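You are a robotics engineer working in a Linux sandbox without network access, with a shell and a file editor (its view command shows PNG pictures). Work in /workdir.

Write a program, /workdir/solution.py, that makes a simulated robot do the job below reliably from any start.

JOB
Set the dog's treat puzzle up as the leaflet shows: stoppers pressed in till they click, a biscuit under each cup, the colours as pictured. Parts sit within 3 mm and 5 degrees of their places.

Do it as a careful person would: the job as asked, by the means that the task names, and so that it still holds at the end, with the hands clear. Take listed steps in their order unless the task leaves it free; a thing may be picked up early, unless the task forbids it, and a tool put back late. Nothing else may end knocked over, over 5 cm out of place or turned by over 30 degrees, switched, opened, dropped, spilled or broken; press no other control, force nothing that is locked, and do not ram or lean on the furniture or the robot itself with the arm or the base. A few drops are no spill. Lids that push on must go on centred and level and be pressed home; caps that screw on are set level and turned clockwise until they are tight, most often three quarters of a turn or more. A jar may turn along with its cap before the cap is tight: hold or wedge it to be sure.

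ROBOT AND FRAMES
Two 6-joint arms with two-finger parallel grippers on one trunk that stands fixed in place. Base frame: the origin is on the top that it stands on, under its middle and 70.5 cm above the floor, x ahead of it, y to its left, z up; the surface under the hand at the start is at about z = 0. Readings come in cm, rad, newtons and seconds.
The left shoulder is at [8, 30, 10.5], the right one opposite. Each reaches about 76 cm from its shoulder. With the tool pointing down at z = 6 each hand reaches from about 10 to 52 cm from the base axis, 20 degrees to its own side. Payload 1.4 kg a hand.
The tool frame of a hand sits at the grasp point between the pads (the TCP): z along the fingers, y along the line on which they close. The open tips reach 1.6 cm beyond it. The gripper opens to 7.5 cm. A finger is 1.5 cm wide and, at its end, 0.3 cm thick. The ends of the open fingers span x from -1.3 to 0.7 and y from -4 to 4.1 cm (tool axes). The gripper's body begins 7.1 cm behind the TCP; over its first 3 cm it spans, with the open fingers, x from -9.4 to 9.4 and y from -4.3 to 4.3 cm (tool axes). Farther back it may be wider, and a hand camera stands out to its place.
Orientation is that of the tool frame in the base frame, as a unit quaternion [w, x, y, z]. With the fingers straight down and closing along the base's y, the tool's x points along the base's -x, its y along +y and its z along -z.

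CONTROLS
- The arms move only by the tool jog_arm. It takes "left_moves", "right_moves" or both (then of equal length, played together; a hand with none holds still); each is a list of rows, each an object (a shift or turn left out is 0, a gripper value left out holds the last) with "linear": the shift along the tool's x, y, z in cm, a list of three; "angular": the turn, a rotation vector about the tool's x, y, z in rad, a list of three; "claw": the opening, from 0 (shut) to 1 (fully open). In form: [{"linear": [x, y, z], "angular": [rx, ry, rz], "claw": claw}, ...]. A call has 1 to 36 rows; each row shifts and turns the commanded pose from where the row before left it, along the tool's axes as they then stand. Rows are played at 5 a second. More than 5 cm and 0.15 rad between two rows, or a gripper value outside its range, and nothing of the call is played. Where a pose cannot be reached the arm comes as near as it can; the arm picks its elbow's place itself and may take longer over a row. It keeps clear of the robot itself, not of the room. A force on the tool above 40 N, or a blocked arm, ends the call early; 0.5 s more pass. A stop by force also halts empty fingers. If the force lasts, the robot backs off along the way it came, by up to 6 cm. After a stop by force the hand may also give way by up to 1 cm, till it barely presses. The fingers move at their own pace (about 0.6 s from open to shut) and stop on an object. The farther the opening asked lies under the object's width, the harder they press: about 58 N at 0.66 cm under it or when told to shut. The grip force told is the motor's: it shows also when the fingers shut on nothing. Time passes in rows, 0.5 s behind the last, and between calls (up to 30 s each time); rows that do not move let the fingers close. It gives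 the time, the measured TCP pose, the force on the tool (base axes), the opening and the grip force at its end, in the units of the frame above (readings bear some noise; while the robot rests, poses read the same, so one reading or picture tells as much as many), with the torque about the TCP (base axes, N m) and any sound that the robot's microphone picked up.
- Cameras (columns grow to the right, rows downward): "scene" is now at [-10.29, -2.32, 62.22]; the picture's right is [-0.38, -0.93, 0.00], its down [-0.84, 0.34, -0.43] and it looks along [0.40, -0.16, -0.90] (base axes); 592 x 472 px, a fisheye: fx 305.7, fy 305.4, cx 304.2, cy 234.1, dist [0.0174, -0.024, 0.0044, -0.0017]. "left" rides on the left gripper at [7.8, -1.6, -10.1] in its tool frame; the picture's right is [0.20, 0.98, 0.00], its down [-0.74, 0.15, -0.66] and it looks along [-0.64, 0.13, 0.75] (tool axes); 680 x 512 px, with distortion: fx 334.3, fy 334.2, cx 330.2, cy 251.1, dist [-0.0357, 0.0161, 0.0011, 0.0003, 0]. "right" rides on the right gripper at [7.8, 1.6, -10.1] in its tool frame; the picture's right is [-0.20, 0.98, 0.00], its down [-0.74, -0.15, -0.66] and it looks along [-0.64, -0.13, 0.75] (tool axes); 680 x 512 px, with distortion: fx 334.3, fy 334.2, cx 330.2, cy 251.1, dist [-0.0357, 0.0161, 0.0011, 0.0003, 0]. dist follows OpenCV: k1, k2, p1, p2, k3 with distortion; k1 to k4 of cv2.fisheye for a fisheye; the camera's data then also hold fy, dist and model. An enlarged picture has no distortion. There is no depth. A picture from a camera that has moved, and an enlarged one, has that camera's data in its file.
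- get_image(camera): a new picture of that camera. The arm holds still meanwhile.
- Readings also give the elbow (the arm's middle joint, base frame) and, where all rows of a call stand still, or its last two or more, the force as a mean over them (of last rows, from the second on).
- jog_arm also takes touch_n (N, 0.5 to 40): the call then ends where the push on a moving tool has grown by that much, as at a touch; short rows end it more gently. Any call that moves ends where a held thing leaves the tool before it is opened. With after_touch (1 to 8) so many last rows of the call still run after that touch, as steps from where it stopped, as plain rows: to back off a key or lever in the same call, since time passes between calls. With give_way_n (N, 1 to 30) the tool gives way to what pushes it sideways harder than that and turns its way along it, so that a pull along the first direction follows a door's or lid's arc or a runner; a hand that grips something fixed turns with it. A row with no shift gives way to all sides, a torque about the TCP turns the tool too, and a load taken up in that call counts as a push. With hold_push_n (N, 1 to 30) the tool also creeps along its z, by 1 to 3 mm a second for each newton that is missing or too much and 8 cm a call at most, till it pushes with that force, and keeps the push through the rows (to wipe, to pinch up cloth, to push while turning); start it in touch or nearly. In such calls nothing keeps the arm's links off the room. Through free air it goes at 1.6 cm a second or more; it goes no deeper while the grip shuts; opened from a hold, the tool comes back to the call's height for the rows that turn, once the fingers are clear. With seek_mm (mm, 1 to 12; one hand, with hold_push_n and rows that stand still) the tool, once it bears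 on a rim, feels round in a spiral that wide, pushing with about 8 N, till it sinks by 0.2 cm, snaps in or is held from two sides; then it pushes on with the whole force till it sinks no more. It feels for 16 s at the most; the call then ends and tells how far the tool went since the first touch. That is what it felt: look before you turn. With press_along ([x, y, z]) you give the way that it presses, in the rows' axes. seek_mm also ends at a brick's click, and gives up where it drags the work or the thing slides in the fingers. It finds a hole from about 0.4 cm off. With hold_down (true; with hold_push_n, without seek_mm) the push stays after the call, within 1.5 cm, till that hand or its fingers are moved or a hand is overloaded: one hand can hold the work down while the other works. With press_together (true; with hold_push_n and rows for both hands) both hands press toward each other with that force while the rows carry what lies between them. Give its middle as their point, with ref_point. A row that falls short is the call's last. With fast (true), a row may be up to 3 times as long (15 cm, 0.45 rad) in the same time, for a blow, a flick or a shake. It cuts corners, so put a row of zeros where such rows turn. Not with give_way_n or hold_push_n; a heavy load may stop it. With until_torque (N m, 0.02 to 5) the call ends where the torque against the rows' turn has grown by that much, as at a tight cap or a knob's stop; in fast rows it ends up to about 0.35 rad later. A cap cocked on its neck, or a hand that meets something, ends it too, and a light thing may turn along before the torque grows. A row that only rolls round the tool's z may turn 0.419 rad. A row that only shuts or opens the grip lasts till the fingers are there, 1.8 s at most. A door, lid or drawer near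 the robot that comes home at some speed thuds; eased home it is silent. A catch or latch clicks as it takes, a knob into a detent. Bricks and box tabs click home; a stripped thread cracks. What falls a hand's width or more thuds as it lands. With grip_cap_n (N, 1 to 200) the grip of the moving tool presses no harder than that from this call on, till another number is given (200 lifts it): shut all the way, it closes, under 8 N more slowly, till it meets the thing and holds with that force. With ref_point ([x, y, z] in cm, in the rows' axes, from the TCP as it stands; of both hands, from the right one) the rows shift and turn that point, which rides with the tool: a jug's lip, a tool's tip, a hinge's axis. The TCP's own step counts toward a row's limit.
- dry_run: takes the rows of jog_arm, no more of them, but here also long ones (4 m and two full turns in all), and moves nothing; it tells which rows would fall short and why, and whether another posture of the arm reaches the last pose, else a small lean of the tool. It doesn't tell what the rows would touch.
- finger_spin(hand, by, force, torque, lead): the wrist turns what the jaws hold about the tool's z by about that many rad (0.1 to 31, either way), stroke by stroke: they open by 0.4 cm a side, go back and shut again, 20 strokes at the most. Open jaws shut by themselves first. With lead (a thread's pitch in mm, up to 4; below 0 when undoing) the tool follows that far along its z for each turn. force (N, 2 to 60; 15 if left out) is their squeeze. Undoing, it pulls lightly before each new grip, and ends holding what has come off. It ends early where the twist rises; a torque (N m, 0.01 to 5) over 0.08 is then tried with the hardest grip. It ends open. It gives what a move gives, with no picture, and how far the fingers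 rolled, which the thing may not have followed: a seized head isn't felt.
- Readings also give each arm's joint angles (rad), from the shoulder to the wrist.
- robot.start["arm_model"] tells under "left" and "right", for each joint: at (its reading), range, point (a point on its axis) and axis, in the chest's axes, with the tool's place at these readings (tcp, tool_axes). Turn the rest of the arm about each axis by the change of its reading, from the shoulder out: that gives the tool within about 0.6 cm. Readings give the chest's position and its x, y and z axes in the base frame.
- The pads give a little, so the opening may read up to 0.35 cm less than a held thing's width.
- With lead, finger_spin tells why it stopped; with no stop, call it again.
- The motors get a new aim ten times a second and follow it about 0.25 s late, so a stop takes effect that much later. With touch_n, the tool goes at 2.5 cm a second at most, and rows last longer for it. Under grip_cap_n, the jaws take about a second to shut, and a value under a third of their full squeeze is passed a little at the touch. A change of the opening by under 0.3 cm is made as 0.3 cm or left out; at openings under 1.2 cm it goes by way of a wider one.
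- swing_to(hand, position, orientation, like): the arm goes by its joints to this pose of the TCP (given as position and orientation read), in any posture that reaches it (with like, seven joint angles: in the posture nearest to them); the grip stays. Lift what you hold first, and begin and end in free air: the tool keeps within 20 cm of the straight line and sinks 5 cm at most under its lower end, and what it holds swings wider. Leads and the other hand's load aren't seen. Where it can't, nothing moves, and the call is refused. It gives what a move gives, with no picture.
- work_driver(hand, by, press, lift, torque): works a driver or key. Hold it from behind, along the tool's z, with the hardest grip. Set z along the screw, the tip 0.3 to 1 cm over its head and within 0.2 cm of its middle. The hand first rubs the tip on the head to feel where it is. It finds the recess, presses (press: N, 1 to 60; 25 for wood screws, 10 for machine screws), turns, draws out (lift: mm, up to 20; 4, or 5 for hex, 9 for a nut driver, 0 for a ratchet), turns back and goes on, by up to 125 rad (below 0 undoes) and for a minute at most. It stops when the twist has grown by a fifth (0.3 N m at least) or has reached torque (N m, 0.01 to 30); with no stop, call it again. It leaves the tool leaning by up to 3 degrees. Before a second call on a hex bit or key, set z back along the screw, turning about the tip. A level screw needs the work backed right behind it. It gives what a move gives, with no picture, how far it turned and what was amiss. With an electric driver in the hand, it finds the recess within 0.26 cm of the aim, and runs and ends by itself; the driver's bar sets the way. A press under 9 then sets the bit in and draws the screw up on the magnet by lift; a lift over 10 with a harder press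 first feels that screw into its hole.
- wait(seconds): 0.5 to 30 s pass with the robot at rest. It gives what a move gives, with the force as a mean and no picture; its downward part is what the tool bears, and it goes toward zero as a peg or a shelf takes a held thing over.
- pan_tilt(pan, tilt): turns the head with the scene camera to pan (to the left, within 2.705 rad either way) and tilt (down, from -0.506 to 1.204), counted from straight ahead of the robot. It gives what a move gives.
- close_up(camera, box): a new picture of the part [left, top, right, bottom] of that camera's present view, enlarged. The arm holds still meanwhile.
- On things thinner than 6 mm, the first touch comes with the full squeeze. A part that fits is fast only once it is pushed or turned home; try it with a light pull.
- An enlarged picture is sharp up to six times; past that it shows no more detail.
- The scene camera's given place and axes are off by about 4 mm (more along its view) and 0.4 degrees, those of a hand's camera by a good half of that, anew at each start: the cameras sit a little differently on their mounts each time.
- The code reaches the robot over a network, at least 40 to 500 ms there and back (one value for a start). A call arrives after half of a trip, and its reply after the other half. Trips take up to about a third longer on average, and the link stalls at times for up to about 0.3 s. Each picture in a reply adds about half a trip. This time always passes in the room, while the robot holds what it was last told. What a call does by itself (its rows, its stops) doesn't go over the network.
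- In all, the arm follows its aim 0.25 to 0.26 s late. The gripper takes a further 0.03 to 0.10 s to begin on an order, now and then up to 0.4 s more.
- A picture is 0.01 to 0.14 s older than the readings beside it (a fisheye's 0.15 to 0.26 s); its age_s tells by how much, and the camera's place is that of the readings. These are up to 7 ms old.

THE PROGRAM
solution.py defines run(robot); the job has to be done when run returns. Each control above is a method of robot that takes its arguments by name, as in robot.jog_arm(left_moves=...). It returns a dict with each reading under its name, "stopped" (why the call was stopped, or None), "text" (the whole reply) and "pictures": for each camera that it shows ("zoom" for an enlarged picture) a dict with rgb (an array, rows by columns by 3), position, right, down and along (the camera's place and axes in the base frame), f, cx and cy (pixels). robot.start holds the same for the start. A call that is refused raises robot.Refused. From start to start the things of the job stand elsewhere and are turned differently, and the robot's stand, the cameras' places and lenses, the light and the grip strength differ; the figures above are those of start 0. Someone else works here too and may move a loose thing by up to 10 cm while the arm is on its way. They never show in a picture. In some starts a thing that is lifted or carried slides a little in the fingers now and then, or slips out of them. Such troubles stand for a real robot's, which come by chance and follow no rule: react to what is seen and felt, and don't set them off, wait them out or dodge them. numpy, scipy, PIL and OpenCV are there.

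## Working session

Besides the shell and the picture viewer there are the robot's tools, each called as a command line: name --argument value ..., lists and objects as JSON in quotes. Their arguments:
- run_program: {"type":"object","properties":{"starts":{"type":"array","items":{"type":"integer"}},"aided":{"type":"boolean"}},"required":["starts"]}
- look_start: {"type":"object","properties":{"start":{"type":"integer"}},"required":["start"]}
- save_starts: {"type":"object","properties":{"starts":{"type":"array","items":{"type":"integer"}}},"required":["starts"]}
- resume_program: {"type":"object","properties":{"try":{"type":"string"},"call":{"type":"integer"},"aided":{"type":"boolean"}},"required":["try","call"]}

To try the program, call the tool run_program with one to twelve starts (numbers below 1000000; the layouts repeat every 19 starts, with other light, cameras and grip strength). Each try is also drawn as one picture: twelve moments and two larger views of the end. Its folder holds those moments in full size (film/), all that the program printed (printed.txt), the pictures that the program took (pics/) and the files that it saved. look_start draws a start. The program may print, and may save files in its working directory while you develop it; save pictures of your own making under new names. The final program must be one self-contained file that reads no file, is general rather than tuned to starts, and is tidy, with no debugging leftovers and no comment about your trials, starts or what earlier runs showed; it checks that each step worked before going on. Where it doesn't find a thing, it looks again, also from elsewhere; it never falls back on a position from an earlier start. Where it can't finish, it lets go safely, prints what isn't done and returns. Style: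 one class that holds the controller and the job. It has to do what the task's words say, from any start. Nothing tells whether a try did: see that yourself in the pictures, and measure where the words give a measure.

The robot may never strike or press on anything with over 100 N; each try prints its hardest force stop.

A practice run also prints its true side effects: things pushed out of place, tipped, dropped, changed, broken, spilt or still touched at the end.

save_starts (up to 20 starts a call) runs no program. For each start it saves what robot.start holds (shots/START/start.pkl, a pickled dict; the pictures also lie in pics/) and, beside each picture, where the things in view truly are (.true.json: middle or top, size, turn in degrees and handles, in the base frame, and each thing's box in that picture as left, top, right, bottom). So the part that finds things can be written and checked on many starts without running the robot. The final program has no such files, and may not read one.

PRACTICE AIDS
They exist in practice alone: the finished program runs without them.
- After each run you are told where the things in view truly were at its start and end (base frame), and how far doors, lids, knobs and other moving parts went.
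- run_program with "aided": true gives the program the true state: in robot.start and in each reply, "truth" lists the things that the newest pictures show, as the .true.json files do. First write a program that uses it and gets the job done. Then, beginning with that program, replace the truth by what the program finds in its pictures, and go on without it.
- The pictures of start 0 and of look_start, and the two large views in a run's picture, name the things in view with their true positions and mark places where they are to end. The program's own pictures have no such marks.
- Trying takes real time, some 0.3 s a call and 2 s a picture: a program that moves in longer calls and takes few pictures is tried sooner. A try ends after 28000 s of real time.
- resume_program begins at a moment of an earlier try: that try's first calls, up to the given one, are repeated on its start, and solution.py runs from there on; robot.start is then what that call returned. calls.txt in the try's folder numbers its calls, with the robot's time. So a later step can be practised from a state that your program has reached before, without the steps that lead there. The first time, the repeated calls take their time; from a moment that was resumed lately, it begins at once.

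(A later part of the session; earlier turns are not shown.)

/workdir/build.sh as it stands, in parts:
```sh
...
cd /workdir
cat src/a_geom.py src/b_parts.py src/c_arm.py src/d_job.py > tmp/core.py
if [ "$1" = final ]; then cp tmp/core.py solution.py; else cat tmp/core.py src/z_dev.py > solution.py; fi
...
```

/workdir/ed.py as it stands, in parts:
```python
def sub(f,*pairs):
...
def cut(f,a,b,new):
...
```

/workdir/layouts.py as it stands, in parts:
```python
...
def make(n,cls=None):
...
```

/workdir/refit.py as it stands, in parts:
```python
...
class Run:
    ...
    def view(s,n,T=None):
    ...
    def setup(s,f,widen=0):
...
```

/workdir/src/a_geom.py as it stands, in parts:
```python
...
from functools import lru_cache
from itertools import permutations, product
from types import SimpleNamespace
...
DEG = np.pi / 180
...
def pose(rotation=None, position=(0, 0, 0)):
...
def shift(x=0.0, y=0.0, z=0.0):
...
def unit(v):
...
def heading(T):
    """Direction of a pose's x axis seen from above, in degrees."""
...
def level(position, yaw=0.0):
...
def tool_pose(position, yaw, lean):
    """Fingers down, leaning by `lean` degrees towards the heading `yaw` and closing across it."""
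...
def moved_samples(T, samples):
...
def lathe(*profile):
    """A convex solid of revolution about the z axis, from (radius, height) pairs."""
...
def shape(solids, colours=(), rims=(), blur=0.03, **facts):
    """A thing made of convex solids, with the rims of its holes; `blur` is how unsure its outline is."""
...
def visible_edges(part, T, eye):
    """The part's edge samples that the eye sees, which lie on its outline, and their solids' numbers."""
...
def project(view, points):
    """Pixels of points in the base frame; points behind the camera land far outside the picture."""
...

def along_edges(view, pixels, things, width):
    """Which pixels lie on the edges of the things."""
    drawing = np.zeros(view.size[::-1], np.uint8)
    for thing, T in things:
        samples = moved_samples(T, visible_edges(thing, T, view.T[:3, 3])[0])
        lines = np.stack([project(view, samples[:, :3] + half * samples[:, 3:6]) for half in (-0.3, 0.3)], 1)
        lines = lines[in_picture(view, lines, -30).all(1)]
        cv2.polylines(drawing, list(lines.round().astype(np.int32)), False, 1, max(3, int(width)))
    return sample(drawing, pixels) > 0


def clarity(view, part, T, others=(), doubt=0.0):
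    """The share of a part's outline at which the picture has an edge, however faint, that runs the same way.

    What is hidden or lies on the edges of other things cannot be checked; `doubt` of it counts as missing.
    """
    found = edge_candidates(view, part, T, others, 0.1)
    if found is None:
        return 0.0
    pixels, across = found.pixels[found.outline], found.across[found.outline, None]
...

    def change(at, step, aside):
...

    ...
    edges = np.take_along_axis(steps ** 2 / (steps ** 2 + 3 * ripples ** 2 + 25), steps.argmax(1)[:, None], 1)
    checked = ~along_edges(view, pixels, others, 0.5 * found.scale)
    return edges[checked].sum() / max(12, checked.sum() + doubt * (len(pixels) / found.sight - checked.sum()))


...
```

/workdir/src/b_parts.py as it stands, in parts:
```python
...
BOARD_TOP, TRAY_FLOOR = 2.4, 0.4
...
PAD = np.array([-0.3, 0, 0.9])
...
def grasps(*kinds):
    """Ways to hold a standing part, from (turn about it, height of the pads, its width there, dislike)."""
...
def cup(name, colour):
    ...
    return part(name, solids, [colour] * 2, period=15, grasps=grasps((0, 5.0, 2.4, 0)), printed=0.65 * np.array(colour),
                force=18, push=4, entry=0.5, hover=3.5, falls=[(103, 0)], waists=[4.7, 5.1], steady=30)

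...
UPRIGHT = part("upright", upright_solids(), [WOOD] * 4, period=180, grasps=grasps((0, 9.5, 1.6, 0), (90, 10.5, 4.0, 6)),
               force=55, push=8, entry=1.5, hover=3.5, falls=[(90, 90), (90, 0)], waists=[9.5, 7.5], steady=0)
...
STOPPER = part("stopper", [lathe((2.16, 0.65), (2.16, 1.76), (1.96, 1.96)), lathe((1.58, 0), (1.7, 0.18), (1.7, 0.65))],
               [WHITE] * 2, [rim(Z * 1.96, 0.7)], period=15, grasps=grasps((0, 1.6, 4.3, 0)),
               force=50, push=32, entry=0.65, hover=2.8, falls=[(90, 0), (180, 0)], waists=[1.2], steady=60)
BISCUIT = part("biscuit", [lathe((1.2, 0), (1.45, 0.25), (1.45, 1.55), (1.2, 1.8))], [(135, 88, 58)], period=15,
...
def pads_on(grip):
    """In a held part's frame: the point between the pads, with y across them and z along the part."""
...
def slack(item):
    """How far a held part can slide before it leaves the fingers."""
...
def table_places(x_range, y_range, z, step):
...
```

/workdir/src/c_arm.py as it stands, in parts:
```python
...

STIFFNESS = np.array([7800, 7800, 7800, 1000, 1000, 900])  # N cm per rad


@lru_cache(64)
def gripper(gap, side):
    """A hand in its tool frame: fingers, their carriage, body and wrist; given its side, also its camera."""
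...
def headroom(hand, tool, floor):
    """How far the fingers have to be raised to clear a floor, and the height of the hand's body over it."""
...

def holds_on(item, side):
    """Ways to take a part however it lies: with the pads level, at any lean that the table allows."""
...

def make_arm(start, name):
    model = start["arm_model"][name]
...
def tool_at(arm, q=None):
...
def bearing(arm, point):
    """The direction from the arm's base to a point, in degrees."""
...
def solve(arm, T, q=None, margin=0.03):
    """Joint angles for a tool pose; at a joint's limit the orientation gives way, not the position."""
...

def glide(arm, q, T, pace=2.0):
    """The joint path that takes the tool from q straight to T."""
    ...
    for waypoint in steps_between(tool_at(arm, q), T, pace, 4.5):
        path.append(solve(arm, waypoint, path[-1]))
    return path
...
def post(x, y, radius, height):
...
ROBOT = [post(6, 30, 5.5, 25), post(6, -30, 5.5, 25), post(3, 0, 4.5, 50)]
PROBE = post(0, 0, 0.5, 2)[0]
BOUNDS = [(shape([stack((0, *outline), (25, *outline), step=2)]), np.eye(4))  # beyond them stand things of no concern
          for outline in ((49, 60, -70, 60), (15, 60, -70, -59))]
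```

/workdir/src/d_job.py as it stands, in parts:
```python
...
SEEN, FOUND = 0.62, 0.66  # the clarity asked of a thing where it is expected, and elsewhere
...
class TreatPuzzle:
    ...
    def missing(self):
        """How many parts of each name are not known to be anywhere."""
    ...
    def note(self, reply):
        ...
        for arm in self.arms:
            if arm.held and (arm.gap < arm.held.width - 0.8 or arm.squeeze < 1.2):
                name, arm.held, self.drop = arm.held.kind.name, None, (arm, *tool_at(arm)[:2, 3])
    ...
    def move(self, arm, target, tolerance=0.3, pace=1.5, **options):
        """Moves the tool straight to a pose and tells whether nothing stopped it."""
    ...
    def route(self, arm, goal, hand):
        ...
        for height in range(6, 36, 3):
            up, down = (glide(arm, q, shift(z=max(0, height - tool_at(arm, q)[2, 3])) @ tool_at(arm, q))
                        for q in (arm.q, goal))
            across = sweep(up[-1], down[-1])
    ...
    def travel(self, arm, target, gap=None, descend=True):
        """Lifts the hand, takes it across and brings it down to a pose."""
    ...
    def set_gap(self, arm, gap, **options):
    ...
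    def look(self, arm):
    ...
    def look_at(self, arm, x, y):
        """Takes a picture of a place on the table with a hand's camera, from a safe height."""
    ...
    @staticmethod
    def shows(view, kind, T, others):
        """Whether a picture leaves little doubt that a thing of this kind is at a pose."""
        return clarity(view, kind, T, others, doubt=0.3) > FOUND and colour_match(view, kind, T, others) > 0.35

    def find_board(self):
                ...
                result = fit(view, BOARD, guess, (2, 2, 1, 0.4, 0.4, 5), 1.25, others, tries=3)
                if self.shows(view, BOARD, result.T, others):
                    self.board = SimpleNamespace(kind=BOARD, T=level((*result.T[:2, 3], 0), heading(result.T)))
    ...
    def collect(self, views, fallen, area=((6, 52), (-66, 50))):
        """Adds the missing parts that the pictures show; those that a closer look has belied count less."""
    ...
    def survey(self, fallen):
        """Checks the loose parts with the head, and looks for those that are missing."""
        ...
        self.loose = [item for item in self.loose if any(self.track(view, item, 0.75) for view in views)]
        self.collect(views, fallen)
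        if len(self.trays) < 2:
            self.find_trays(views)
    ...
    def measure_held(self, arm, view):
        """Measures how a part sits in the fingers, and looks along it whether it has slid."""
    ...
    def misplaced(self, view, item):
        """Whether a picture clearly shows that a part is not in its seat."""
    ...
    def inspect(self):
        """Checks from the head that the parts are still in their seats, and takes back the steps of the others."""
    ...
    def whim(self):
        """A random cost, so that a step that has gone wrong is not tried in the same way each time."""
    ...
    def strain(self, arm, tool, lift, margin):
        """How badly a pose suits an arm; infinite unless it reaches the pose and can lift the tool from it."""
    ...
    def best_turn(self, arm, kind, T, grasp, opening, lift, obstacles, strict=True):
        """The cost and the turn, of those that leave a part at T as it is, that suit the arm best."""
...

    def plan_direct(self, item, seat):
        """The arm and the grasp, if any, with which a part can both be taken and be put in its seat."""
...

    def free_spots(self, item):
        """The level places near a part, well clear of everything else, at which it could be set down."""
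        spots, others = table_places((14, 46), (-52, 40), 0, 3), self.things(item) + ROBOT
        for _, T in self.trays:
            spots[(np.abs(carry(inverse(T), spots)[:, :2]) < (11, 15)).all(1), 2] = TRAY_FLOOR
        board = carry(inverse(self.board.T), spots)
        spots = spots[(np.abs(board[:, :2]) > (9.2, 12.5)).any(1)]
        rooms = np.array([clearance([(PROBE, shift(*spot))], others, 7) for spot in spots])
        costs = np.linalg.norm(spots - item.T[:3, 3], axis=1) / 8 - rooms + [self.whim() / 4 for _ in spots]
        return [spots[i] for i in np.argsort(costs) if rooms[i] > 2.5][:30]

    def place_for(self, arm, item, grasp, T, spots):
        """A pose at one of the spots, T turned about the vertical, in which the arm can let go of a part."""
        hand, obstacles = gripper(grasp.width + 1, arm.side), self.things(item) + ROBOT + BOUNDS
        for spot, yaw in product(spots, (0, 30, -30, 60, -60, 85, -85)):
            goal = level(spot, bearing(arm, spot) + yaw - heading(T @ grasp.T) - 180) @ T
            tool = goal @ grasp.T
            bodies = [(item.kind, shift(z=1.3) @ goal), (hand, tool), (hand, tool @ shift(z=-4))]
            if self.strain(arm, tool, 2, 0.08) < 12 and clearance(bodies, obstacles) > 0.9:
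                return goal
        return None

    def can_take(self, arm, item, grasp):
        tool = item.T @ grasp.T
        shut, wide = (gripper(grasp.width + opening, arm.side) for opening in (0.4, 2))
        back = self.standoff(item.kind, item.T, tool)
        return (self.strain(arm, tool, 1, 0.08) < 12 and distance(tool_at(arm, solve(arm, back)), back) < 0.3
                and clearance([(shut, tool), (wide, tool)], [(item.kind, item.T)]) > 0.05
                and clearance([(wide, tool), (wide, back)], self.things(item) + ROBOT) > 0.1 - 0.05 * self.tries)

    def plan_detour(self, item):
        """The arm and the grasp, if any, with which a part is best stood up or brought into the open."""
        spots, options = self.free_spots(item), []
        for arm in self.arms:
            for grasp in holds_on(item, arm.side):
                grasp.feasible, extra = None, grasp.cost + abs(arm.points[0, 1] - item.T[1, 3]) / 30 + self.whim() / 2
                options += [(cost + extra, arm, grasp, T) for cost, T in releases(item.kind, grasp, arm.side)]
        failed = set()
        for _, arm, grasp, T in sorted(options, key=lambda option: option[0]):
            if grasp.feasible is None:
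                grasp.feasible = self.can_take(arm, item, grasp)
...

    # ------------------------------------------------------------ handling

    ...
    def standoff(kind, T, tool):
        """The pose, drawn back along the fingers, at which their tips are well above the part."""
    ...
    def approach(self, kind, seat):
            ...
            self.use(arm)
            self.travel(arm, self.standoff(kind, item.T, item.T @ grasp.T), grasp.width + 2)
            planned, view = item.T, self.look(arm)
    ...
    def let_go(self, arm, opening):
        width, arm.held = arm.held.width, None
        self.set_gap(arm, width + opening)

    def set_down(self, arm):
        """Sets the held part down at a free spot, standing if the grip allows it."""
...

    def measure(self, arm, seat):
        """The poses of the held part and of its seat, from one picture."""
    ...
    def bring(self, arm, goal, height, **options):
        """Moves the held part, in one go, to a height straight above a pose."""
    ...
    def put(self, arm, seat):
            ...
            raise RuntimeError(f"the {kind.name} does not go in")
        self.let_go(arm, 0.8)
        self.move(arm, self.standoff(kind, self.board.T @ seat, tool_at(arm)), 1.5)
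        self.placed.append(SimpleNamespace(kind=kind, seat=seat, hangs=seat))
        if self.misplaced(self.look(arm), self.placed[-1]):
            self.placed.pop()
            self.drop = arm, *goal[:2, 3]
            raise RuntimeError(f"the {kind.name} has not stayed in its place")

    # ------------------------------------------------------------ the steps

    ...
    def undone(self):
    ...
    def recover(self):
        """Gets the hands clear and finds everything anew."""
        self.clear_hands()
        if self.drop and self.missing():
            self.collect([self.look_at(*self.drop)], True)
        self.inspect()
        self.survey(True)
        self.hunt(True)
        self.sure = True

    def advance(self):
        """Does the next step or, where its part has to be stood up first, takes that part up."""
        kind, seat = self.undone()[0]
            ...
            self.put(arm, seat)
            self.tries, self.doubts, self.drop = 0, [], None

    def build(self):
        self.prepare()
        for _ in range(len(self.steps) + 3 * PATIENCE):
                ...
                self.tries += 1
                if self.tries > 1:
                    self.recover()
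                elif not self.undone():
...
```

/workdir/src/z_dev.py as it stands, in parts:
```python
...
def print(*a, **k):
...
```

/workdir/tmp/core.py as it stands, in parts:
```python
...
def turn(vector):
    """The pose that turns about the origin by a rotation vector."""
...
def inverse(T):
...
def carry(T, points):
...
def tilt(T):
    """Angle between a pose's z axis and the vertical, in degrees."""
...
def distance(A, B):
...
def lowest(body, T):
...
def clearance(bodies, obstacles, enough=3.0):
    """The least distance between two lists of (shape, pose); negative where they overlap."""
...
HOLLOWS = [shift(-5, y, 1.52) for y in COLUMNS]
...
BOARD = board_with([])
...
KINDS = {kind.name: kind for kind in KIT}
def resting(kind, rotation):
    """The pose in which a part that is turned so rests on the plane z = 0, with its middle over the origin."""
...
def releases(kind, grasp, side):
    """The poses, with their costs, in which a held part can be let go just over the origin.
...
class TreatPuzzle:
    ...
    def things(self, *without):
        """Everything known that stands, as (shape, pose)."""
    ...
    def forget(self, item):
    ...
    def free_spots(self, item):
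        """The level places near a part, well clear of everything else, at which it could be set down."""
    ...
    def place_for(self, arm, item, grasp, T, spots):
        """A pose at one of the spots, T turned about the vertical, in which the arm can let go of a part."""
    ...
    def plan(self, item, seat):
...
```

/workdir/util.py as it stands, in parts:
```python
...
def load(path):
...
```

```bash
cd /workdir && mkdir -p tmp/src_046 && cp src/*.py tmp/src_046/ && python3 - <<'E'
from ed import *
cut('src/a_geom.py','def along_edges(','def clarity(','''def along_edges(view, pixels, across, things):
    """Which edge pixels lie on an edge of one of the things that runs the same way."""
    eye, shared = view.T[:3, 3], np.zeros(len(pixels), bool)
    for thing, T in things:
        samples = moved_samples(T, visible_edges(thing, T, eye)[0])
        middles = project(view, samples[:, :3])
        near = ((middles > pixels.min(0) - 15) & (middles < pixels.max(0) + 15)).all(1)
        samples, middles = samples[near], middles[near]
        along = unit(project(view, samples[:, :3] + 0.01 * samples[:, 3:6]) - middles)
        scale = view.f[0] / np.linalg.norm(samples[:, :3] - eye, axis=1)
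        gaps = pixels[:, None] - middles
        close = (np.linalg.norm(gaps, axis=2) < 2 + 0.4 * scale) & (np.abs((gaps * across[:, None]).sum(2)) < 1 + 0.2 * scale)
        shared |= (close & (np.abs(across @ along.T) < 0.5)).any(1)
    return shared


''')
sub('src/a_geom.py',('''    checked = ~along_edges(view, pixels, others, 0.5 * found.scale)
    return edges[checked].sum() / max(12, checked.sum() + doubt * (len(pixels) / found.sight - checked.sum()))
''','''    edges = edges[~along_edges(view, pixels, across[:, 0], others), 0]
    edges = np.r_[edges, [0.5] * (12 - len(edges))]
    return edges.sum() / (len(edges) + doubt * max(0, len(pixels) / found.sight - len(edges)))
'''))
sub('src/c_arm.py',('def glide(arm, q, T, pace=2.0):','def glide(arm, q, T, pace=2.0, margin=0.03):'),
 ('path.append(solve(arm, waypoint, path[-1]))','path.append(solve(arm, waypoint, path[-1], margin))'))
sub('src/d_job.py',
('''            up, down = (glide(arm, q, shift(z=max(0, height - tool_at(arm, q)[2, 3])) @ tool_at(arm, q))
                        for q in (arm.q, goal))''','''            up, down = (glide(arm, q, shift(z=max(0, height - tool_at(arm, q)[2, 3])) @ tool_at(arm, q), margin=0.11)
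                        for q in (arm.q, goal))'''),
('''    def shows(view, kind, T, others):
        """Whether a picture leaves little doubt that a thing of this kind is at a pose."""
        return clarity(view, kind, T, others, doubt=0.3) > FOUND and''','''    def shows(view, kind, T, others, doubt=0.3):
        """Whether a picture leaves little doubt that a thing of this kind is at a pose."""
        return clarity(view, kind, T, others, doubt) > FOUND and'''),
('if self.shows(view, BOARD, result.T, others):','if self.shows(view, BOARD, result.T, others, doubt=0.1):'),
('if arm.held and (arm.gap < arm.held.width - 0.8 or arm.squeeze < 1.2):','if arm.held and not self.clicked and (arm.gap < arm.held.width - 0.8 or arm.squeeze < 1.2):'),
('''        width, arm.held = arm.held.width, None
''','''        width, arm.held, self.clicked = arm.held.width, None, False
'''),
('''        self.let_go(arm, 0.8)
        self.move(arm, self.standoff(kind, self.board.T @ seat, tool_at(arm)), 1.5)
        self.placed.append(SimpleNamespace(kind=kind, seat=seat, hangs=seat))
        if self.misplaced(self.look(arm), self.placed[-1]):
            self.placed.pop()
            self.drop = arm, *goal[:2, 3]
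            raise RuntimeError(f"the {kind.name} has not stayed in its place")
''','''        self.placed.append(SimpleNamespace(kind=kind, seat=seat, hangs=seat))
        self.drop = arm, *goal[:2, 3]
        self.let_go(arm, 0.8)
        self.move(arm, self.standoff(kind, self.board.T @ seat, tool_at(arm)), 1.5)
        if self.misplaced(self.look(arm), self.placed[-1]):
            raise RuntimeError(f"the {kind.name} may not have stayed in its place")
'''),
('''        if self.drop and self.missing():
            self.collect([self.look_at(*self.drop)], True)
        self.inspect()
''','''        self.inspect()
        if self.drop and self.missing():
            self.collect([self.look_at(*self.drop)], True)
'''))
E
./build.sh; cat tmp/t11.py
```

```text
1869 solution.py
import os; os.environ['OMP_NUM_THREADS']='1'; os.environ['OPENBLAS_NUM_THREADS']='1'
import sys,re; sys.path.insert(0,'/workdir')
from scene import *
from collections import defaultdict
D=defaultdict(list)
for name in sys.argv[2:]:
    R=Run(name); rep={n:r for n,_,_,r in pickle.load(open(R.dir+'/replies.pkl','rb'))}; last={}
    for f in R.fits:
        n=f['views'][0][0]; head='zoom' in R.files[n]
        if f['part'] in('board','leaflet'):
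            key=(f['part'],'head' if head else 'hand',f['nsolids']>1)
            if (n,key) not in last or f['share']>last[n,key]['share']: last[n,key]=f
        elif f['part'] in KINDS and f['pivot'] is not None and not head and 'tray' not in f['part']:
            last[n,(f['part'].split()[-1],'held' if f['starts'] else 'hangs',0)]=f
    for (n,key),f in last.items():
        v,o=R.setup(f); k=KINDS[f['part']]
        if f['nsolids']>1 and key[0]=='board':
            k=C.board_with([NS(kind=C.UPRIGHT,seat=s) for s in C.MORTISES[:(f['nsolids']-1)//4]])
        wrong=C.clarity(v,k,C.shift(0.7,0.7,0)@f['T'],o)
        D[key].append((C.clarity(v,k,f['T'],o),f['share'],wrong,C.colour_match(v,k,f['T'],o),name[1:3]+name[9:]+':%d'%n))
pickle.dump(dict(D),open(sys.argv[1],'wb'))
```

```bash
cd /workdir && cat > tmp/t14.py <<'E'
import os; os.environ['OMP_NUM_THREADS']='1'; os.environ['OPENBLAS_NUM_THREADS']='1'
import sys,re; sys.path.insert(0,'/workdir')
from scene import *
from collections import defaultdict
D=defaultdict(list)
for name in sys.argv[1:]:
    R=Run(name); S=pickle.load(open(R.dir+'/states.pkl','rb')); trays=[((C.RIM_WITH_RACK,C.RIM)[i],T) for i,T in S[max(S)]['trays']]
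    for f in R.fits:
        n=f['views'][0][0]; head='zoom' in R.files[n]
        if f['part']=='board' and head and f['spread'][0]==2 and f['share']>0.5:
            v,o=R.setup(f); print(name,n,'board %.2f -> %.2f'%(f['share'],C.clarity(v,C.BOARD,f['T'],o,0.1)))
        if f['spread'][0]!=0.1 or f['part']=='fingers': continue
        v,o=R.setup(f); k=KINDS[f['part']]; o=[x for x in o if x[0] is not C.BOARD]+trays
        c=C.clarity(v,k,f['T'],o)
        if c>0: D[f['part'].split()[-1],head].append((round(float(c),2),name[-2:],n))
for k,v in sorted(D.items()): print(k,len(v),sorted(v)[:5])
E
python3 tmp/t14.py 046_start12 046_start17 046_start8 046_start13 2>&1 | awk '!/board/ || NR%3==0' | tail -40
```

```text
046_start12 407 board 0.96 -> 0.85
046_start17 218 board 0.98 -> 0.92
046_start17 429 board 0.98 -> 0.92
046_start8 35 board 0.97 -> 0.97
046_start13 35 board 0.98 -> 0.98
046_start13 400 board 0.59 -> 0.47
046_start13 402 board 0.59 -> 0.52
046_start13 406 board 0.99 -> 0.82
046_start13 408 board 0.98 -> 0.73
046_start13 412 board 0.99 -> 0.83
046_start13 412 board 0.51 -> 0.44
046_start13 414 board 0.58 -> 0.52
046_start13 418 board 0.99 -> 0.82
046_start13 420 board 0.58 -> 0.42
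046_start13 422 board 0.54 -> 0.38
046_start13 424 board 0.62 -> 0.49
046_start13 428 board 0.99 -> 0.70
046_start13 430 board 0.51 -> 0.44
046_start13 432 board 0.60 -> 0.44
046_start13 434 board 0.52 -> 0.37
046_start13 436 board 0.61 -> 0.48
046_start13 438 board 0.98 -> 0.73
046_start13 440 board 0.53 -> 0.37
046_start13 442 board 0.51 -> 0.41
046_start13 444 board 0.98 -> 0.73
046_start13 446 board 0.51 -> 0.36
046_start13 450 board 0.57 -> 0.39
046_start13 452 board 0.53 -> 0.38
('biscuit', False) 9 [(0.71, 't8', 283), (0.73, '12', 307), (0.76, 't8', 259), (0.79, 't8', 235), (0.8, '12', 283)]
('bottle', False) 8 [(0.93, '13', 171), (0.94, '13', 142), (0.97, '12', 137), (0.97, '17', 126), (0.97, 't8', 126)]
('bottle', True) 11 [(0.31, '17', 348), (0.69, '17', 220), (0.87, '12', 409), (0.9, '17', 220), (0.9, '17', 395)]
('cup', False) 9 [(0.87, 't8', 330), (0.88, '13', 350), (0.89, '13', 396), (0.9, '12', 380), (0.9, '12', 403)]
('cup', True) 6 [(0.85, '12', 409), (0.91, '12', 409), (0.92, 't8', 362), (0.92, 't8', 362), (0.93, 't8', 362)]
('stopper', False) 8 [(0.95, '12', 192), (0.95, '17', 206), (0.96, 't8', 176), (0.98, '12', 223), (0.99, '13', 201)]
('stopper', True) 9 [(0.98, '12', 409), (0.99, '12', 409), (0.99, '17', 220), (0.99, '17', 348), (0.99, '17', 395)]
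('upright', False) 12 [(0.77, '17', 77), (0.77, '17', 104), (0.78, '12', 80), (0.78, '12', 110), (0.78, 't8', 80)]
('upright', True) 21 [(0.78, '17', 348), (0.78, '17', 431), (0.79, '17', 220), (0.79, '17', 220), (0.79, '17', 395)]
```

```bash
cd /workdir && cat > tmp/mc.py <<'E'
import os; os.environ['OMP_NUM_THREADS']='1'; os.environ['OPENBLAS_NUM_THREADS']='1'
import sys,time; sys.path.insert(0,'/workdir')
from layouts import *
STEPS=[(C.UPRIGHT,s) for s in C.MORTISES]+[(C.BOTTLE,s) for s in C.CRADLES]+[(C.STOPPER,s@C.MOUTH) for s in C.CRADLES]+[(C.BISCUIT,s) for s in C.HOLLOWS[::-1]]+list(zip(C.CUPS,C.WELLS))[::-1]
def scenario(seed,ks):
    rng=np.random.default_rng(seed)
    while True:
        n=int(rng.integers(19)); j=make(n); k=int(rng.choice(ks)); j.steps=STEPS
        if len(j.loose)<13 or j.leaflet is None: continue
        for kind,seat in STEPS[:k+1]:
            it=min((i for i in j.loose if i.kind is kind),key=lambda i:C.distance(i.T,j.board.T@seat)); j.forget(it)
            j.placed.append(NS(kind=kind,seat=seat))
        j.placed.pop()
        for _ in range(30):
            p=it.T[:3,3]+((j.board.T@seat)[:3,3]-it.T[:3,3])*rng.uniform(0,1)+rng.normal(0,4,3)
            falls=kind.falls+([(0,0)] if kind.period==15 else [])
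            over,roll=falls[rng.integers(len(falls))]
            if kind is C.UPRIGHT and rng.random()<0.85: over,roll=kind.falls[0]
            A=C.resting(kind,C.turn(C.Z*rng.uniform(0,6.28))@C.turn(C.Y*over*C.DEG)@C.turn(C.Z*roll*C.DEG))
            for z in 0,0.4,2.4:
                T=C.shift(p[0],p[1],z)@A
                inb=lambda F,a,b:(np.abs(C.carry(C.inverse(F),[p[0],p[1],0])[:2])<(a,b)).all()
                want=2.4 if inb(j.board.T,9.2,12.5) else 0.4 if any(inb(F,11,15) for _,F in j.trays) else 0
                if z==want and C.clearance([(kind,C.shift(z=0.05)@T)],j.things()+C.ROBOT)>0:
                    item=NS(kind=kind,T=T,fallen=True); j.loose.append(item); return n,k,j,item,seat
def settle(kind,goal):
    t=C.tilt(goal); z=C.lowest(kind,goal)
    z=0.4 if z>0.45 and False else z
    m=C.carry(goal,kind.middle)
    if t<=kind.steady+0.5: R=C.turn(np.cross(goal[:3,2],C.Z)/max(np.sin(t*C.DEG),1e-6)*t*C.DEG)@C.pose(goal[:3,:3])
    else: R=C.pose(goal[:3,:3])
    return C.shift(m[0],m[1],max(0,min(z-0.1,0.4)))@C.resting(kind,R)
def play(j,item,seat):
    out=[]; j.tries=2
    for _ in range(5):
        t=time.time()
        try: arm,g=j.plan(item,seat)
        except RuntimeError:
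            out.append('none'); j.tries+=1; continue
        tool=item.T@g.T
        if g.direct: out.append('DIRECT'); return True,out
        j.forget(item); item.grip=C.inverse(g.T); item.width=g.width
        goal=j.landing(arm,item) if hasattr(j,'landing') else None
        if not hasattr(j,'landing'):
            grasp,spots=NS(T=g.T,width=g.width),j.free_spots(item)
            for _,T in sorted(C.releases(item.kind,grasp,arm.side),key=lambda o:o[0]):
                goal=j.place_for(arm,item,grasp,T,spots)
                if goal is not None: break
        if goal is None: out.append('nolanding'); j.loose.append(item); j.tries+=1; continue
        item.T=settle(item.kind,goal); j.loose.append(item); j.tries+=1
        out.append('%s l%.0f>%.0f t%.0f (%.0f,%.0f) %.0fs'%(arm.name[0].upper(),180-C.tilt(tool),180-C.tilt(goal@g.T),C.tilt(goal),*C.carry(goal,item.kind.middle)[:2],time.time()-t))
    return False,out
if __name__=='__main__':
    ks=eval(sys.argv[1]); res=[]
    for seed in range(int(sys.argv[2]),int(sys.argv[3])):
        n,k,j,item,seat=scenario(seed,ks); m=C.carry(item.T,item.kind.middle); a=item.T[:3,2]
        head='%d L%d k%d %s (%.0f,%.0f,%.1f) t%.0f dir%.0f:'%(seed,n,k,item.kind.name[:7],*m,C.tilt(item.T),np.degrees(np.arctan2(a[1],a[0])))
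        ok,out=play(j,item,seat); res.append((ok,len(out)-1))
        if not ok or len(out)>int(os.environ.get('V',2)): print(head,' | '.join(out),flush=True)
    print('ok',sum(r[0] for r in res),'of',len(res),'detours',np.bincount([r[1] for r in res if r[0]]))
E
(timeout 550 python3 tmp/mc.py "[0,1,2]" 0 20 > tmp/mc_a.txt 2>&1 &) ; timeout 550 python3 tmp/mc.py "[3,4]" 0 20 > tmp/mc_b.txt 2>&1; sleep 5; cat tmp/mc_a.txt tmp/mc_b.txt
```

```text
2 L15 k0 upright (33,-21,3.2) t90 dir-119: R l0>0 t90 (14,-16) 1s | R l10>10 t90 (14,-13) 1s | R l0>0 t90 (14,-10) 3s | R l5>5 t90 (14,5) 1s | R l10>10 t90 (14,5) 1s
3 L15 k0 upright (50,-10,0.8) t90 dir-149: R l20>20 t90 (14,-7) 3s | R l45>45 t0 (14,-7) 5s | DIRECT
5 L12 k2 upright (29,-20,3.2) t90 dir-160: R l5>5 t90 (14,-13) 2s | R l5>5 t90 (14,-7) 2s | R l5>5 t90 (14,-4) 1s | R l45>45 t0 (14,-10) 3s | DIRECT
6 L12 k1 upright (36,-4,3.2) t90 dir19: none | none | L l20>20 t90 (14,-1) 1s | R l25>65 t0 (14,-7) 1s | DIRECT
7 L12 k2 upright (35,-17,3.2) t90 dir135: R l5>5 t90 (14,-19) 1s | R l30>60 t0 (14,-10) 1s | DIRECT
8 L4 k2 upright (37,-17,3.2) t90 dir92: R l15>15 t90 (14,-16) 1s | R l5>5 t90 (14,-7) 1s | R l5>5 t90 (14,-4) 1s | R l45>45 t0 (14,-7) 3s | DIRECT
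9 L18 k0 upright (37,-8,4.4) t90 dir10: R l5>5 t90 (14,-19) 1s | R l30>60 t0 (14,-13) 1s | DIRECT
10 L14 k2 upright (30,-22,3.2) t90 dir81: R l0>0 t90 (14,-19) 1s | R l0>0 t90 (14,-19) 1s | R l5>5 t90 (14,-22) 1s | R l10>10 t90 (14,-40) 1s | R l25>65 t0 (14,-10) 1s
18 L4 k2 upright (33,-18,3.2) t90 dir45: R l10>10 t90 (14,-16) 1s | R l0>0 t90 (14,-16) 1s | R l25>65 t0 (14,-10) 1s | DIRECT
19 L6 k2 upright (31,-18,3.2) t90 dir-103: R l0>0 t90 (14,-19) 1s | R l25>65 t0 (14,-10) 2s | DIRECT
ok 18 of 20 detours [ 0 10  4  1  3]
0 L5 k3 bottle (29,-22,4.5) t90 dir112: R l5>5 t90 (14,-19) 2s | R l15>15 t90 (14,-19) 1s | R l40>45 t5 (14,-40) 2s | R l0>0 t0 (14,-40) 7s | R l10>10 t0 (14,-43) 4s
1 L14 k4 bottle (28,-40,2.5) t90 dir-7: R l15>15 t90 (26,-37) 1s | R l0>0 t90 (26,-37) 1s | R l15>15 t90 (26,-40) 1s | R l15>15 t90 (29,-40) 1s | R l10>10 t90 (26,-34) 1s
2 L15 k3 bottle (27,-36,2.5) t90 dir68: R l30>45 t15 (14,-40) 1s | R l10>10 t0 (14,-19) 4s | DIRECT
4 L18 k3 bottle (27,-16,4.5) t90 dir-129: none | none | none | none | none
5 L12 k4 bottle (28,-43,2.5) t90 dir-46: R l5>5 t90 (26,-43) 1s | R l15>15 t90 (26,-40) 1s | R l5>5 t90 (26,-37) 1s | R l10>10 t90 (26,-40) 1s | R l10>10 t90 (26,-37) 1s
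6 L12 k3 bottle (28,-34,2.5) t90 dir-62: R l5>5 t90 (26,-37) 1s | R l5>5 t90 (26,-40) 1s | R l35>45 t10 (14,-43) 1s | DIRECT
7 L12 k4 bottle (29,-13,4.5) t90 dir16: R l25>25 t90 (14,-13) 1s | R l5>5 t90 (14,-13) 1s | R l0>0 t90 (14,-13) 1s | R l10>10 t90 (14,-16) 1s | R l20>20 t90 (14,-13) 1s
9 L18 k3 bottle (27,-30,2.5) t90 dir136: R l40>45 t5 (14,-40) 2s | R l10>10 t0 (14,-19) 4s | DIRECT
11 L15 k3 bottle (29,-2,4.5) t90 dir-121: L l5>5 t90 (14,-7) 1s | R l40>45 t5 (14,-46) 3s | DIRECT
13 L15 k4 bottle (40,-22,4.5) t90 dir42: none | none | none | none | none
14 L12 k3 bottle (27,-11,4.5) t90 dir-127: R l40>45 t5 (14,-25) 2s | R l10>10 t0 (14,-16) 5s | DIRECT
15 L4 k3 bottle (28,-30,2.5) t90 dir164: R l35>45 t10 (14,-40) 2s | R l10>10 t0 (14,-40) 4s | R l5>5 t0 (14,-40) 5s | R l5>5 t0 (14,-46) 4s | DIRECT
16 L15 k3 bottle (24,-40,2.5) t90 dir56: R l10>10 t90 (26,-37) 1s | R l5>5 t90 (26,-34) 1s | R l5>5 t90 (26,-37) 1s | R l35>35 t90 (26,-37) 1s | R l30>30 t90 (26,-40) 1s
ok 13 of 20 detours [0 7 4 1 1]
```

```bash
cd /workdir && for d in runs/0[2-4]*; do f=$d/log.txt; [ -f $f ] || continue; n=$(grep -c "left the tool\|slipped" $f); s=$(grep -c SLID $f); if [ $n -gt 0 -o $s -gt 0 ]; then echo "== $d"; grep "left the tool\|slipped\|SLID" $f | sed 's/  */ /g' | cut -c1-170 | head -6; fi; done; ls runs | wc -l
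```

```text
== runs/022_start3
[257] jog left 3 {'grip_cap_n': 5} t 512.9 P [23.95, 28.65, 2.49] F [0.9, -0.2, -0.2] gap 1.85 0.5 heard: crash stopped in row 3 (left hand): the held thing left the tool
== runs/043_start13
[202] jog left 36 {} t 430.5 P [14.06, 52.9, 23.38] F [0.7, 0.3, 1.6] gap 0.0 36.2 heard: thud stopped in row 36 (left hand): the held thing left the tool; the commanded 
[202] PRINT Setback: the stopper has slipped out of the fingers
== runs/043_start16
[136] SLID bottle [ 0.04 0.03 -0.04] [ 0.16 0.23 -7.56]
== runs/043_start17
[79] SLID upright [ 0.11 -0.06 -2.53] [-0.17 -0.34 0.07]
== runs/043_start6
[110] jog right 3 {} t 254.2 P [26.82, -33.27, 11.03] F [0.9, 0.1, -0.3] gap 0.19 0.1 stopped in row 3 (right hand): the held thing left the tool; the commanded pose is n
[110] PRINT Setback: the bottle has slipped out of the fingers
== runs/043_start8
[45] SLID upright [-0.15 0.04 -1.83] [ 0.22 -0.29 0.46]
[138] jog right 36 {} t 356.1 P [26.13, -47.33, 23.62] F [-1.5, 0.1, -0.7] gap 2.53 0.1 stopped in row 7 (right hand): the held thing left the tool; the commanded pose is
[138] PRINT Setback: the bottle has slipped out of the fingers
== runs/045_start17
[96] SLID bottle [0.09 0.07 0.09] [ -0.18 0.49 -11.93]
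74
```

```bash
cd /workdir && cat tmp/scatter.py | head -60; python3 - <<'E'
import pickle,glob,sys
sys.path.insert(0,'/workdir')
from layouts import *
for f in sorted(glob.glob('tmp/loose_045*')):
    L=pickle.load(open(f,'rb')); print(f)
    for x in L:
        try:
            n,T=x[0],x[1]; print('  ',n,C.carry(T,C.KINDS[n].middle),round(C.tilt(T)))
        except Exception as e: print(type(x),e); break
E
```

```text
class Dev(Dev):
    def track(self, view, item, reach):
        r = fit(view, item.kind, item.T, leeway(item.kind, item.fallen), reach, self.things(item), tries=5)
        if r.share > 0.3 and r.sight > 0.3:
            item.T = r.T
        return r.share > 0.3

    def build(self):
        self.prepare()
        rng = np.random.default_rng(int(abs(self.board.T[0, 3] * 100)))
        self.save(0)
        for n in (0, 3, 1, 4, 5, 7, 10, 6, 8):
            kind, seat = self.steps[n]
            try:
                arm, item, grasp = self.approach(kind, seat)
                self.take(arm, item, grasp)
                goal = self.board.T @ seat
                _, twist = self.best_turn(arm, kind, goal, grasp, 0.8, kind.hover, [], False)
                up, across, down = self.route(arm, solve(arm, shift(z=kind.hover) @ goal @ twist @ grasp.T), gripper(arm.gap, arm.side))
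                path = up + across[:1 + int(len(across) * rng.uniform(0.2, 0.8))]
                rows = rows_along(arm, path)
                rows[-1]["claw"] = 1.0
                T = tool_at(arm, path[-1]) @ item.grip
                log("DROP", kind.name, carry(T, kind.middle), "low %.1f" % lowest(kind, T))
                arm.held = None
                self.jog(arm, rows + [{}, {}])
                self.rise(arm)
            except RuntimeError as e:
                print("Setback", e)
                arm.held = None
                self.clear_hands()
        self.save(0)
        for point in (29, 23, 2), (29, -42, 4), (26, -9, 2):
            log("VIEW", STATE.calls); self.keep(self.overview(point, 48))
        left, right = self.arms
        for arm, x, y in [(right, 28, -42), (right, 22, -54), (right, 36, -12), (right, 18, -16), (right, 30, -26), (left, 28, 26), (left, 22, 2), (left, 38, 6), (left, 28, 12)]:
            self.keep(self.look_at(arm, x, y))
        self.use(None)

    def keep(self, view):
        fit(view, BOARD, self.board.T, (1, 1, 1, 1, 1, 1), 0.5)
tmp/loose_045_start1.pkl
   biscuit [26.43 36.14  1.07] 0
   red cup [37.62 26.84  3.34] 0
   yellow cup [37.51 18.52  3.4 ] 0
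   upright [ 37.96 -49.69   7.63] 2
   upright [ 36.58 -24.76   2.29] 79
   bottle [ 42.28 -33.79   3.53] 88
   stopper [35.16  9.74  2.03] 155
   stopper [34.74 -6.95  3.24] 1
   biscuit [29.46 24.26  1.54] 77
   biscuit [29.69 15.79  0.74] 0
   blue cup [39.5  32.01  3.39] 1
   upright [ 38.33 -39.36   2.82] 91
   bottle [ 28.92 -38.4    2.68] 89
tmp/loose_045_start12.pkl
   upright [ 35.74 -35.01   7.08] 1
   upright [ 35.84 -42.36   7.32] 0
   biscuit [24.71 35.2   1.07] 0
   red cup [35.71 25.65  3.31] 0
   yellow cup [35.35 17.33  3.43] 0
   stopper [23.54 14.46  1.23] 0
   stopper [33.04  6.62  1.73] 9
   biscuit [27.23 26.88  1.62] 74
   biscuit [31.75 16.76  1.14] 90
   blue cup [41.26 -2.43  5.3 ] 23
   upright [ 36.02 -50.26   7.2 ] 3
   bottle [ 28.89 -41.92   2.36] 91
   bottle [ 24.86 -36.74   4.67] 1
tmp/loose_045_start17.pkl
   red cup [30.95 30.08  3.24] 0
   yellow cup [30.36 21.71  3.44] 0
   upright [ 31.43 -43.42   7.24] 1
   biscuit [19.65 39.46  0.98] 0
   upright [ 33.99 -18.35   2.59] 85
   upright [36.5   7.69 -0.01] 91
   bottle [ 39.03 -28.53   3.19] 103
   bottle [ 46.41 -13.21   2.02] 90
   stopper [19.43 16.33  1.38] 1
   stopper [24.55 15.14  1.37] 1
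   biscuit [25.9   2.43  3.19] 2
   biscuit [28.42 18.59  0.58] 1
tmp/loose_045_start2.pkl
   upright [ 37.   -41.23   7.36] 0
   biscuit [24.13 29.98  1.04] 0
   red cup [36.   21.55  3.25] 0
   yellow cup [36.89 13.1   3.34] 0
   upright [ 36.1  -48.3    7.75] 2
   stopper [29.67 -5.27  3.11] 0
   stopper [ 34.84 -15.44   3.16] 1
   biscuit [ 29.18 -11.16   3.25] 1
   biscuit [30.78 10.94  0.61] 1
   blue cup [42.24 25.71  2.72] 118
   upright [ 35.9  -55.71   8.04] 2
   bottle [ 27.29 -40.24   4.85] 2
```

```bash
cd /workdir && python3 - <<'E'
from ed import *
cut('src/c_arm.py','def holds_on(','def make_arm(','''def holds_on(kind, T, side):
    """Ways to take a part however it lies: with the pads nearly level, at any lean that the table allows."""
    if kind is UPRIGHT or abs(T[2, 2]) > 0.95:
        yaws = range(0, 360, 90 if kind is UPRIGHT else 30)
    else:
        yaws = np.degrees(np.arctan2(T[2, 1], T[2, 0])) + np.array([0, 180, 15, 195, -15, 165])
    for yaw in yaws:
        width = 4.0 if kind is UPRIGHT and yaw % 180 else kind.grasps[0].width
        hand = gripper(width + OPENING, side)
        for height, lean in product(kind.waists, range(-180, 180, 5)):
            tool = T @ tool_pose(Z * height, yaw, lean) @ shift(*-PAD)
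            if abs(tool[2, 1]) < 0.4 and tool[2, 2] < -0.6:
                lift, spare = headroom(hand, tool, lowest(kind, T))
                if lift < 0.6 and spare > 0.9:
                    yield SimpleNamespace(T=inverse(T) @ shift(z=lift) @ tool, width=width, direct=False,
                                          cost=2 / spare + 2 * lift + 8 * abs(tool[2, 1]))


def releases(kind, grasp, side):
    """For each way to rest over the origin, the best pose in which to let go of a held part; the best first.

    The part is turned about the line between the pads, best so far that it comes to stand.
    """
    hand, across, found = gripper(grasp.width + 1, side), pads_on(inverse(grasp.T))[:3, 1], []
    for over in {0, *(sign * over for over, _ in kind.falls for sign in (1, -1) if sign * over > -180)}:
        most, options = kind.steady if over == 0 else 15 * (kind is STOPPER), []
        for off in range(-most, most + 1, 5):
            T = resting(kind, turn(across * (over + off) * DEG))
            lift, spare = headroom(hand, T @ grasp.T, 0)
            lift += max(0, 0.9 - spare)
            if (T @ grasp.T)[2, 2] < -0.4 and lift < (3 if kind is STOPPER else 0.45):
                cost = abs(over) / 6 + 3 * (off / (most + 1)) ** 2 + 2 / max(spare, 0.9) + 4 * lift
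                options.append(SimpleNamespace(cost=cost, T=shift(z=lift) @ T, stands=over == 0,
                                               rest=resting(kind, turn(across * over * DEG))))
        found += cheapest(options)[:1]
    return cheapest(found)


''')
sub('src/c_arm.py',('STIFFNESS = np.array','OPENING = 2.0  # how much wider than a part the fingers come down on it\nSTIFFNESS = np.array'),
('''@lru_cache(64)
def gripper''','''def cheapest(options):
    return sorted(options, key=lambda option: option.cost)


@lru_cache(64)
def gripper'''),
("PROBE = post(0, 0, 0.5, 2)[0]","PROBE = shape([lathe((0.5, 0), (5, 5), (5, 12))])  # the room that a hand needs over a part"))
sub('src/b_parts.py',('waists=[1.2], steady=60','waists=[1.2], steady=65'),('waists=[4.7, 5.1], steady=30','waists=[4.7, 5.1], steady=35'))
sub('src/a_geom.py',('from itertools import permutations, product','from itertools import islice, permutations, product'))
cut('src/d_job.py','    def plan_direct(','    # ------------------------------------------------------------ handling','''    def free_spots(self, item):
        """The level places, with their costs, at which a part could be set down."""
        spots, others = table_places((14, 47), (-53, 41), 0, 3), self.things(item) + ROBOT + BOUNDS
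        for _, T in self.trays:
            spots[(np.abs(carry(inverse(T), spots)[:, :2]) < (11, 15)).all(1), 2] = TRAY_FLOOR
        spots = spots[(np.abs(carry(inverse(self.board.T), spots)[:, :2]) > (9.2, 12.5)).any(1)]
        rooms = [clearance([(PROBE, shift(*spot))], others, 6) for spot in spots]
        return [(distance(item.T, shift(*spot)) / 15 - room, spot) for room, spot in zip(rooms, spots) if room > 0.5]

    def task_for(self, item, seat):
        """What a plan goes by: the things round a part, the free spots, and the grasps that can seat it."""
        kind, finishes = item.kind, []
        for arm, grasp in product(self.arms, kind.grasps):
            cost, _ = self.best_turn(arm, kind, self.board.T @ seat, grasp, 0.8, kind.hover, self.things(item, self.board))
            finishes.append(SimpleNamespace(arm=arm, grasp=grasp, cost=cost + grasp.cost + self.whim()))
        return SimpleNamespace(kind=kind, others=self.things(item), finishes=cheapest(finishes),
                               spots=lru_cache(lambda: self.free_spots(item)))

    def plan_direct(self, task, T):
        """The arm and the grasp, if any, with which a standing part can both be taken and be put in its seat."""
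        least, best = np.inf, None
        for finish in task.finishes if tilt(T) < 25 else ():
            if finish.cost < least:
                cost, twist = self.best_turn(finish.arm, task.kind, T, finish.grasp, OPENING, 1, task.others)
                if finish.cost + cost < least:
                    grasp = SimpleNamespace(T=twist @ finish.grasp.T, width=finish.grasp.width, direct=True)
                    least, best = finish.cost + cost, (finish.arm, grasp)
        return best

    def can_take(self, arm, task, T, grasp):
        tool = T @ grasp.T
        shut, wide = (gripper(grasp.width + opening, arm.side) for opening in (0.4, OPENING))
        back = self.standoff(task.kind, T, tool)
        return (self.strain(arm, tool, 1, 0.08) < 12 and distance(tool_at(arm, solve(arm, back)), back) < 0.3
                and clearance([(shut, tool), (wide, tool)], [(task.kind, T)]) > 0.05
                and clearance([(wide, tool), (wide, back)], task.others + ROBOT) > 0.1 - 0.05 * self.tries)

    def landings(self, arm, task, grasp, release):
        """The places, handiest first, at which an arm can let go of a part in this way."""
        hand, places = gripper(grasp.width + 1, arm.side), []
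        for (cost, spot), yaw in product(task.spots(), range(-100, 101, 25)):
            away = np.linalg.norm((spot - arm.points[0])[:2])
            place = level(spot, bearing(arm, spot) + yaw - heading(release.T @ grasp.T) - 180)
            if 15 < away < 45:
                places.append(SimpleNamespace(T=place, cost=cost + abs(away - 28) / 4 + self.chance.uniform(0, 3)))
        for place in cheapest(places)[:250]:
            tool = place.T @ release.T @ grasp.T
            bodies = [(task.kind, place.T @ release.rest), (hand, tool), (hand, tool @ shift(z=-4))]
            if self.strain(arm, tool, 2, 0.08) < 12 and clearance(bodies, task.others + ROBOT + BOUNDS, 1) > 0.9:
                yield place.T

    def plan_landing(self, arm, task, grasp, detours):
        """The poses, if any, in which to let go of a part and in which it then rests, with so many detours to go."""
        for release in releases(task.kind, grasp, arm.side):
            for place in islice(self.landings(arm, task, grasp, release), 15 if detours or release.stands else 0):
                if self.plan_way(task, place @ release.rest, detours):
                    return place @ release.T, place @ release.rest
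        return None

    def plan_way(self, task, T, detours):
        """The arm and the grasp, if any, by which a part gets to its seat if it is set down so often on the way."""
        if not detours:
            return self.plan_direct(task, T)
        options = []
        for arm in self.arms:
            for grasp in holds_on(task.kind, T, arm.side):
                cost = grasp.cost + abs(arm.points[0, 1] - T[1, 3]) / 30 + self.whim() / 2
                options.append(SimpleNamespace(arm=arm, grasp=grasp, cost=cost))
        ways = ((option.arm, option.grasp) for option in cheapest(options))
        ways = ((arm, grasp) for arm, grasp in ways
                if any(detours > 1 or release.stands for release in releases(task.kind, grasp, arm.side))
                and self.can_take(arm, task, T, grasp))
        return next((way for way in islice(ways, 4) if self.plan_landing(way[0], task, way[1], detours - 1)), None)

    def plan(self, item, seat):
        """The arm and the grasp for a part; it may first have to be brought into the open and stood up."""
        task = self.task_for(item, seat)
        for detours in range(3):
            way = self.plan_way(task, item.T, detours)
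            if way:
                return way
        raise RuntimeError(f"neither arm can take the {item.kind.name}")

''')
cut('src/d_job.py','    def set_down(','    def measure(','''    def landing(self, arm):
        """The poses in which the held part is to be let go and will rest; at worst where it was taken from."""
        item = arm.held
        task, grasp = self.task_for(item, self.undone()[0][1]), SimpleNamespace(T=inverse(item.grip), width=item.width)
        return self.plan_landing(arm, task, grasp, 0) or self.plan_landing(arm, task, grasp, 1) or (item.T, item.T)

    def set_down(self, arm):
        """Sets the held part down at a free spot, standing if the grip allows it."""
        item = arm.held
        goal, rest = self.landing(arm)
        self.travel(arm, shift(z=2 + slack(item)) @ goal @ inverse(item.grip))
        with suppress(RuntimeError):
            self.measure_held(arm, self.look(arm))
        self.bring(arm, goal, 1.2, touch_n=10)
        self.move(arm, shift(z=-0.1) @ goal @ inverse(item.grip), 0.25, pace=0.5, touch_n=6)
        self.let_go(arm, 1.0)
        self.set_gap(arm, item.width + OPENING)
        self.move(arm, tool_at(arm) @ shift(z=-4), 1.5)
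        self.loose.append(SimpleNamespace(kind=item.kind, T=rest, fallen=True))
        self.drop = arm, *goal[:2, 3]

''')
sub('src/d_job.py',('item.T @ grasp.T), grasp.width + 2)','item.T @ grasp.T), grasp.width + OPENING)'),
('''        self.collect(views, fallen)
        if len(self.trays) < 2:''','''        if self.drop and self.missing():
            self.collect([self.look_at(*self.drop)], fallen)
        self.collect(views, fallen)
        if len(self.trays) < 2:'''),
('''        if self.drop and self.missing():
            self.collect([self.look_at(*self.drop)], True)
        self.survey(True)''','''        self.survey(True)'''),
('''        """Does the next step or, where its part has to be stood up first, takes that part up."""''','''        """Does the next step or, where its part cannot be taken straight to its seat, makes a detour with it."""'''),
('''            self.tries, self.doubts, self.drop = 0, [], None
''','''            self.tries, self.doubts, self.drop = 0, [], None
        else:
            self.set_down(arm)
'''),
('if self.tries > 1:\n                    self.recover()','if not self.sure:\n                    self.recover()'))
cut('tmp/mc.py','def settle(',"if __name__",'''def play(j,item,seat):
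    out=[]; j.tries=2
    for _ in range(5):
        t=time.time()
        try: arm,g=j.plan(item,seat)
        except RuntimeError:
            out.append('none %.0fs'%(time.time()-t)); j.tries+=2
            if len(out)>1: break
            continue
        tool=item.T@g.T
        if g.direct: out.append('DIRECT'); return True,out
        j.forget(item); item.grip=C.inverse(g.T); item.width=g.width; arm.held=item
        goal,rest=j.landing(arm); arm.held=None
        same=rest is item.T
        item.T=rest; j.loose.append(item); j.tries+=1
        out.append('%s l%.0f>%.0f t%.0f z%.1f (%.0f,%.0f) %.0fs%s'%(arm.name[0].upper(),180-C.tilt(tool),180-C.tilt(goal@g.T),C.tilt(goal),C.lowest(item.kind,goal),*C.carry(goal,item.kind.middle)[:2],time.time()-t,' BACK'*same))
    return False,out
''')
E
./build.sh; (timeout 560 python3 tmp/mc.py "[0,1,2]" 0 20 > tmp/mc_a.txt 2>&1 &) ; timeout 560 python3 tmp/mc.py "[3,4]" 0 20 > tmp/mc_b.txt 2>&1; sleep 5; cat tmp/mc_a.txt tmp/mc_b.txt
```

```text
1893 solution.py
2 L15 k0 upright (33,-21,3.2) t90 dir-119: R l10>10 t90 z0.0 (14,-8) 3s | R l25>65 t0 z0.0 (17,-53) 3s | DIRECT
6 L12 k1 upright (36,-4,3.2) t90 dir19: L l25>25 t90 z0.0 (14,-8) 4s | R l25>65 t0 z0.0 (14,-5) 1s | DIRECT
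7 L12 k2 upright (35,-17,3.2) t90 dir135: R l10>10 t90 z0.0 (17,-5) 3s | R l30>60 t0 z0.0 (14,-47) 2s | DIRECT
8 L4 k2 upright (37,-17,3.2) t90 dir92: R l15>15 t90 z0.0 (14,-5) 3s | R l30>60 t0 z0.0 (14,13) 3s | DIRECT
9 L18 k0 upright (37,-8,4.4) t90 dir10: R l5>5 t90 z0.0 (14,1) 3s | L l40>50 t0 z0.0 (14,1) 1s | DIRECT
10 L14 k2 upright (30,-22,3.2) t90 dir81: R l5>5 t90 z0.0 (14,-44) 2s | R l25>65 t0 z0.0 (14,-47) 1s | DIRECT
18 L4 k2 upright (33,-18,3.2) t90 dir45: R l10>10 t90 z0.0 (14,-5) 1s | R l25>65 t0 z0.0 (14,-5) 1s | DIRECT
19 L6 k2 upright (31,-18,3.2) t90 dir-103: R l10>10 t90 z0.0 (14,-8) 3s | R l25>65 t0 z0.0 (17,-53) 2s | DIRECT
ok 20 of 20 detours [ 0 12  8]
1 L14 k4 bottle (28,-40,2.5) t90 dir-7: R l10>10 t90 z0.0 (26,-47) 4s | R l40>40 t10 z0.0 (14,-50) 3s | DIRECT
5 L12 k4 bottle (28,-43,2.5) t90 dir-46: R l10>10 t90 z0.0 (26,-44) 6s | R l20>55 t15 z0.2 (14,-50) 2s | DIRECT
6 L12 k3 bottle (28,-34,2.5) t90 dir-62: R l10>10 t90 z0.0 (26,-35) 5s | R l20>55 t15 z0.2 (14,-47) 2s | DIRECT
7 L12 k4 bottle (29,-13,4.5) t90 dir16: R l25>25 t90 z0.0 (14,-5) 6s | L l42>40 t10 z0.0 (14,-11) 3s | DIRECT
13 L15 k4 bottle (40,-22,4.5) t90 dir42: R l42>40 t90 z0.0 (26,-38) 17s | R l38>40 t15 z0.0 (14,-50) 2s | DIRECT
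ok 20 of 20 detours [ 0 15  5]
```

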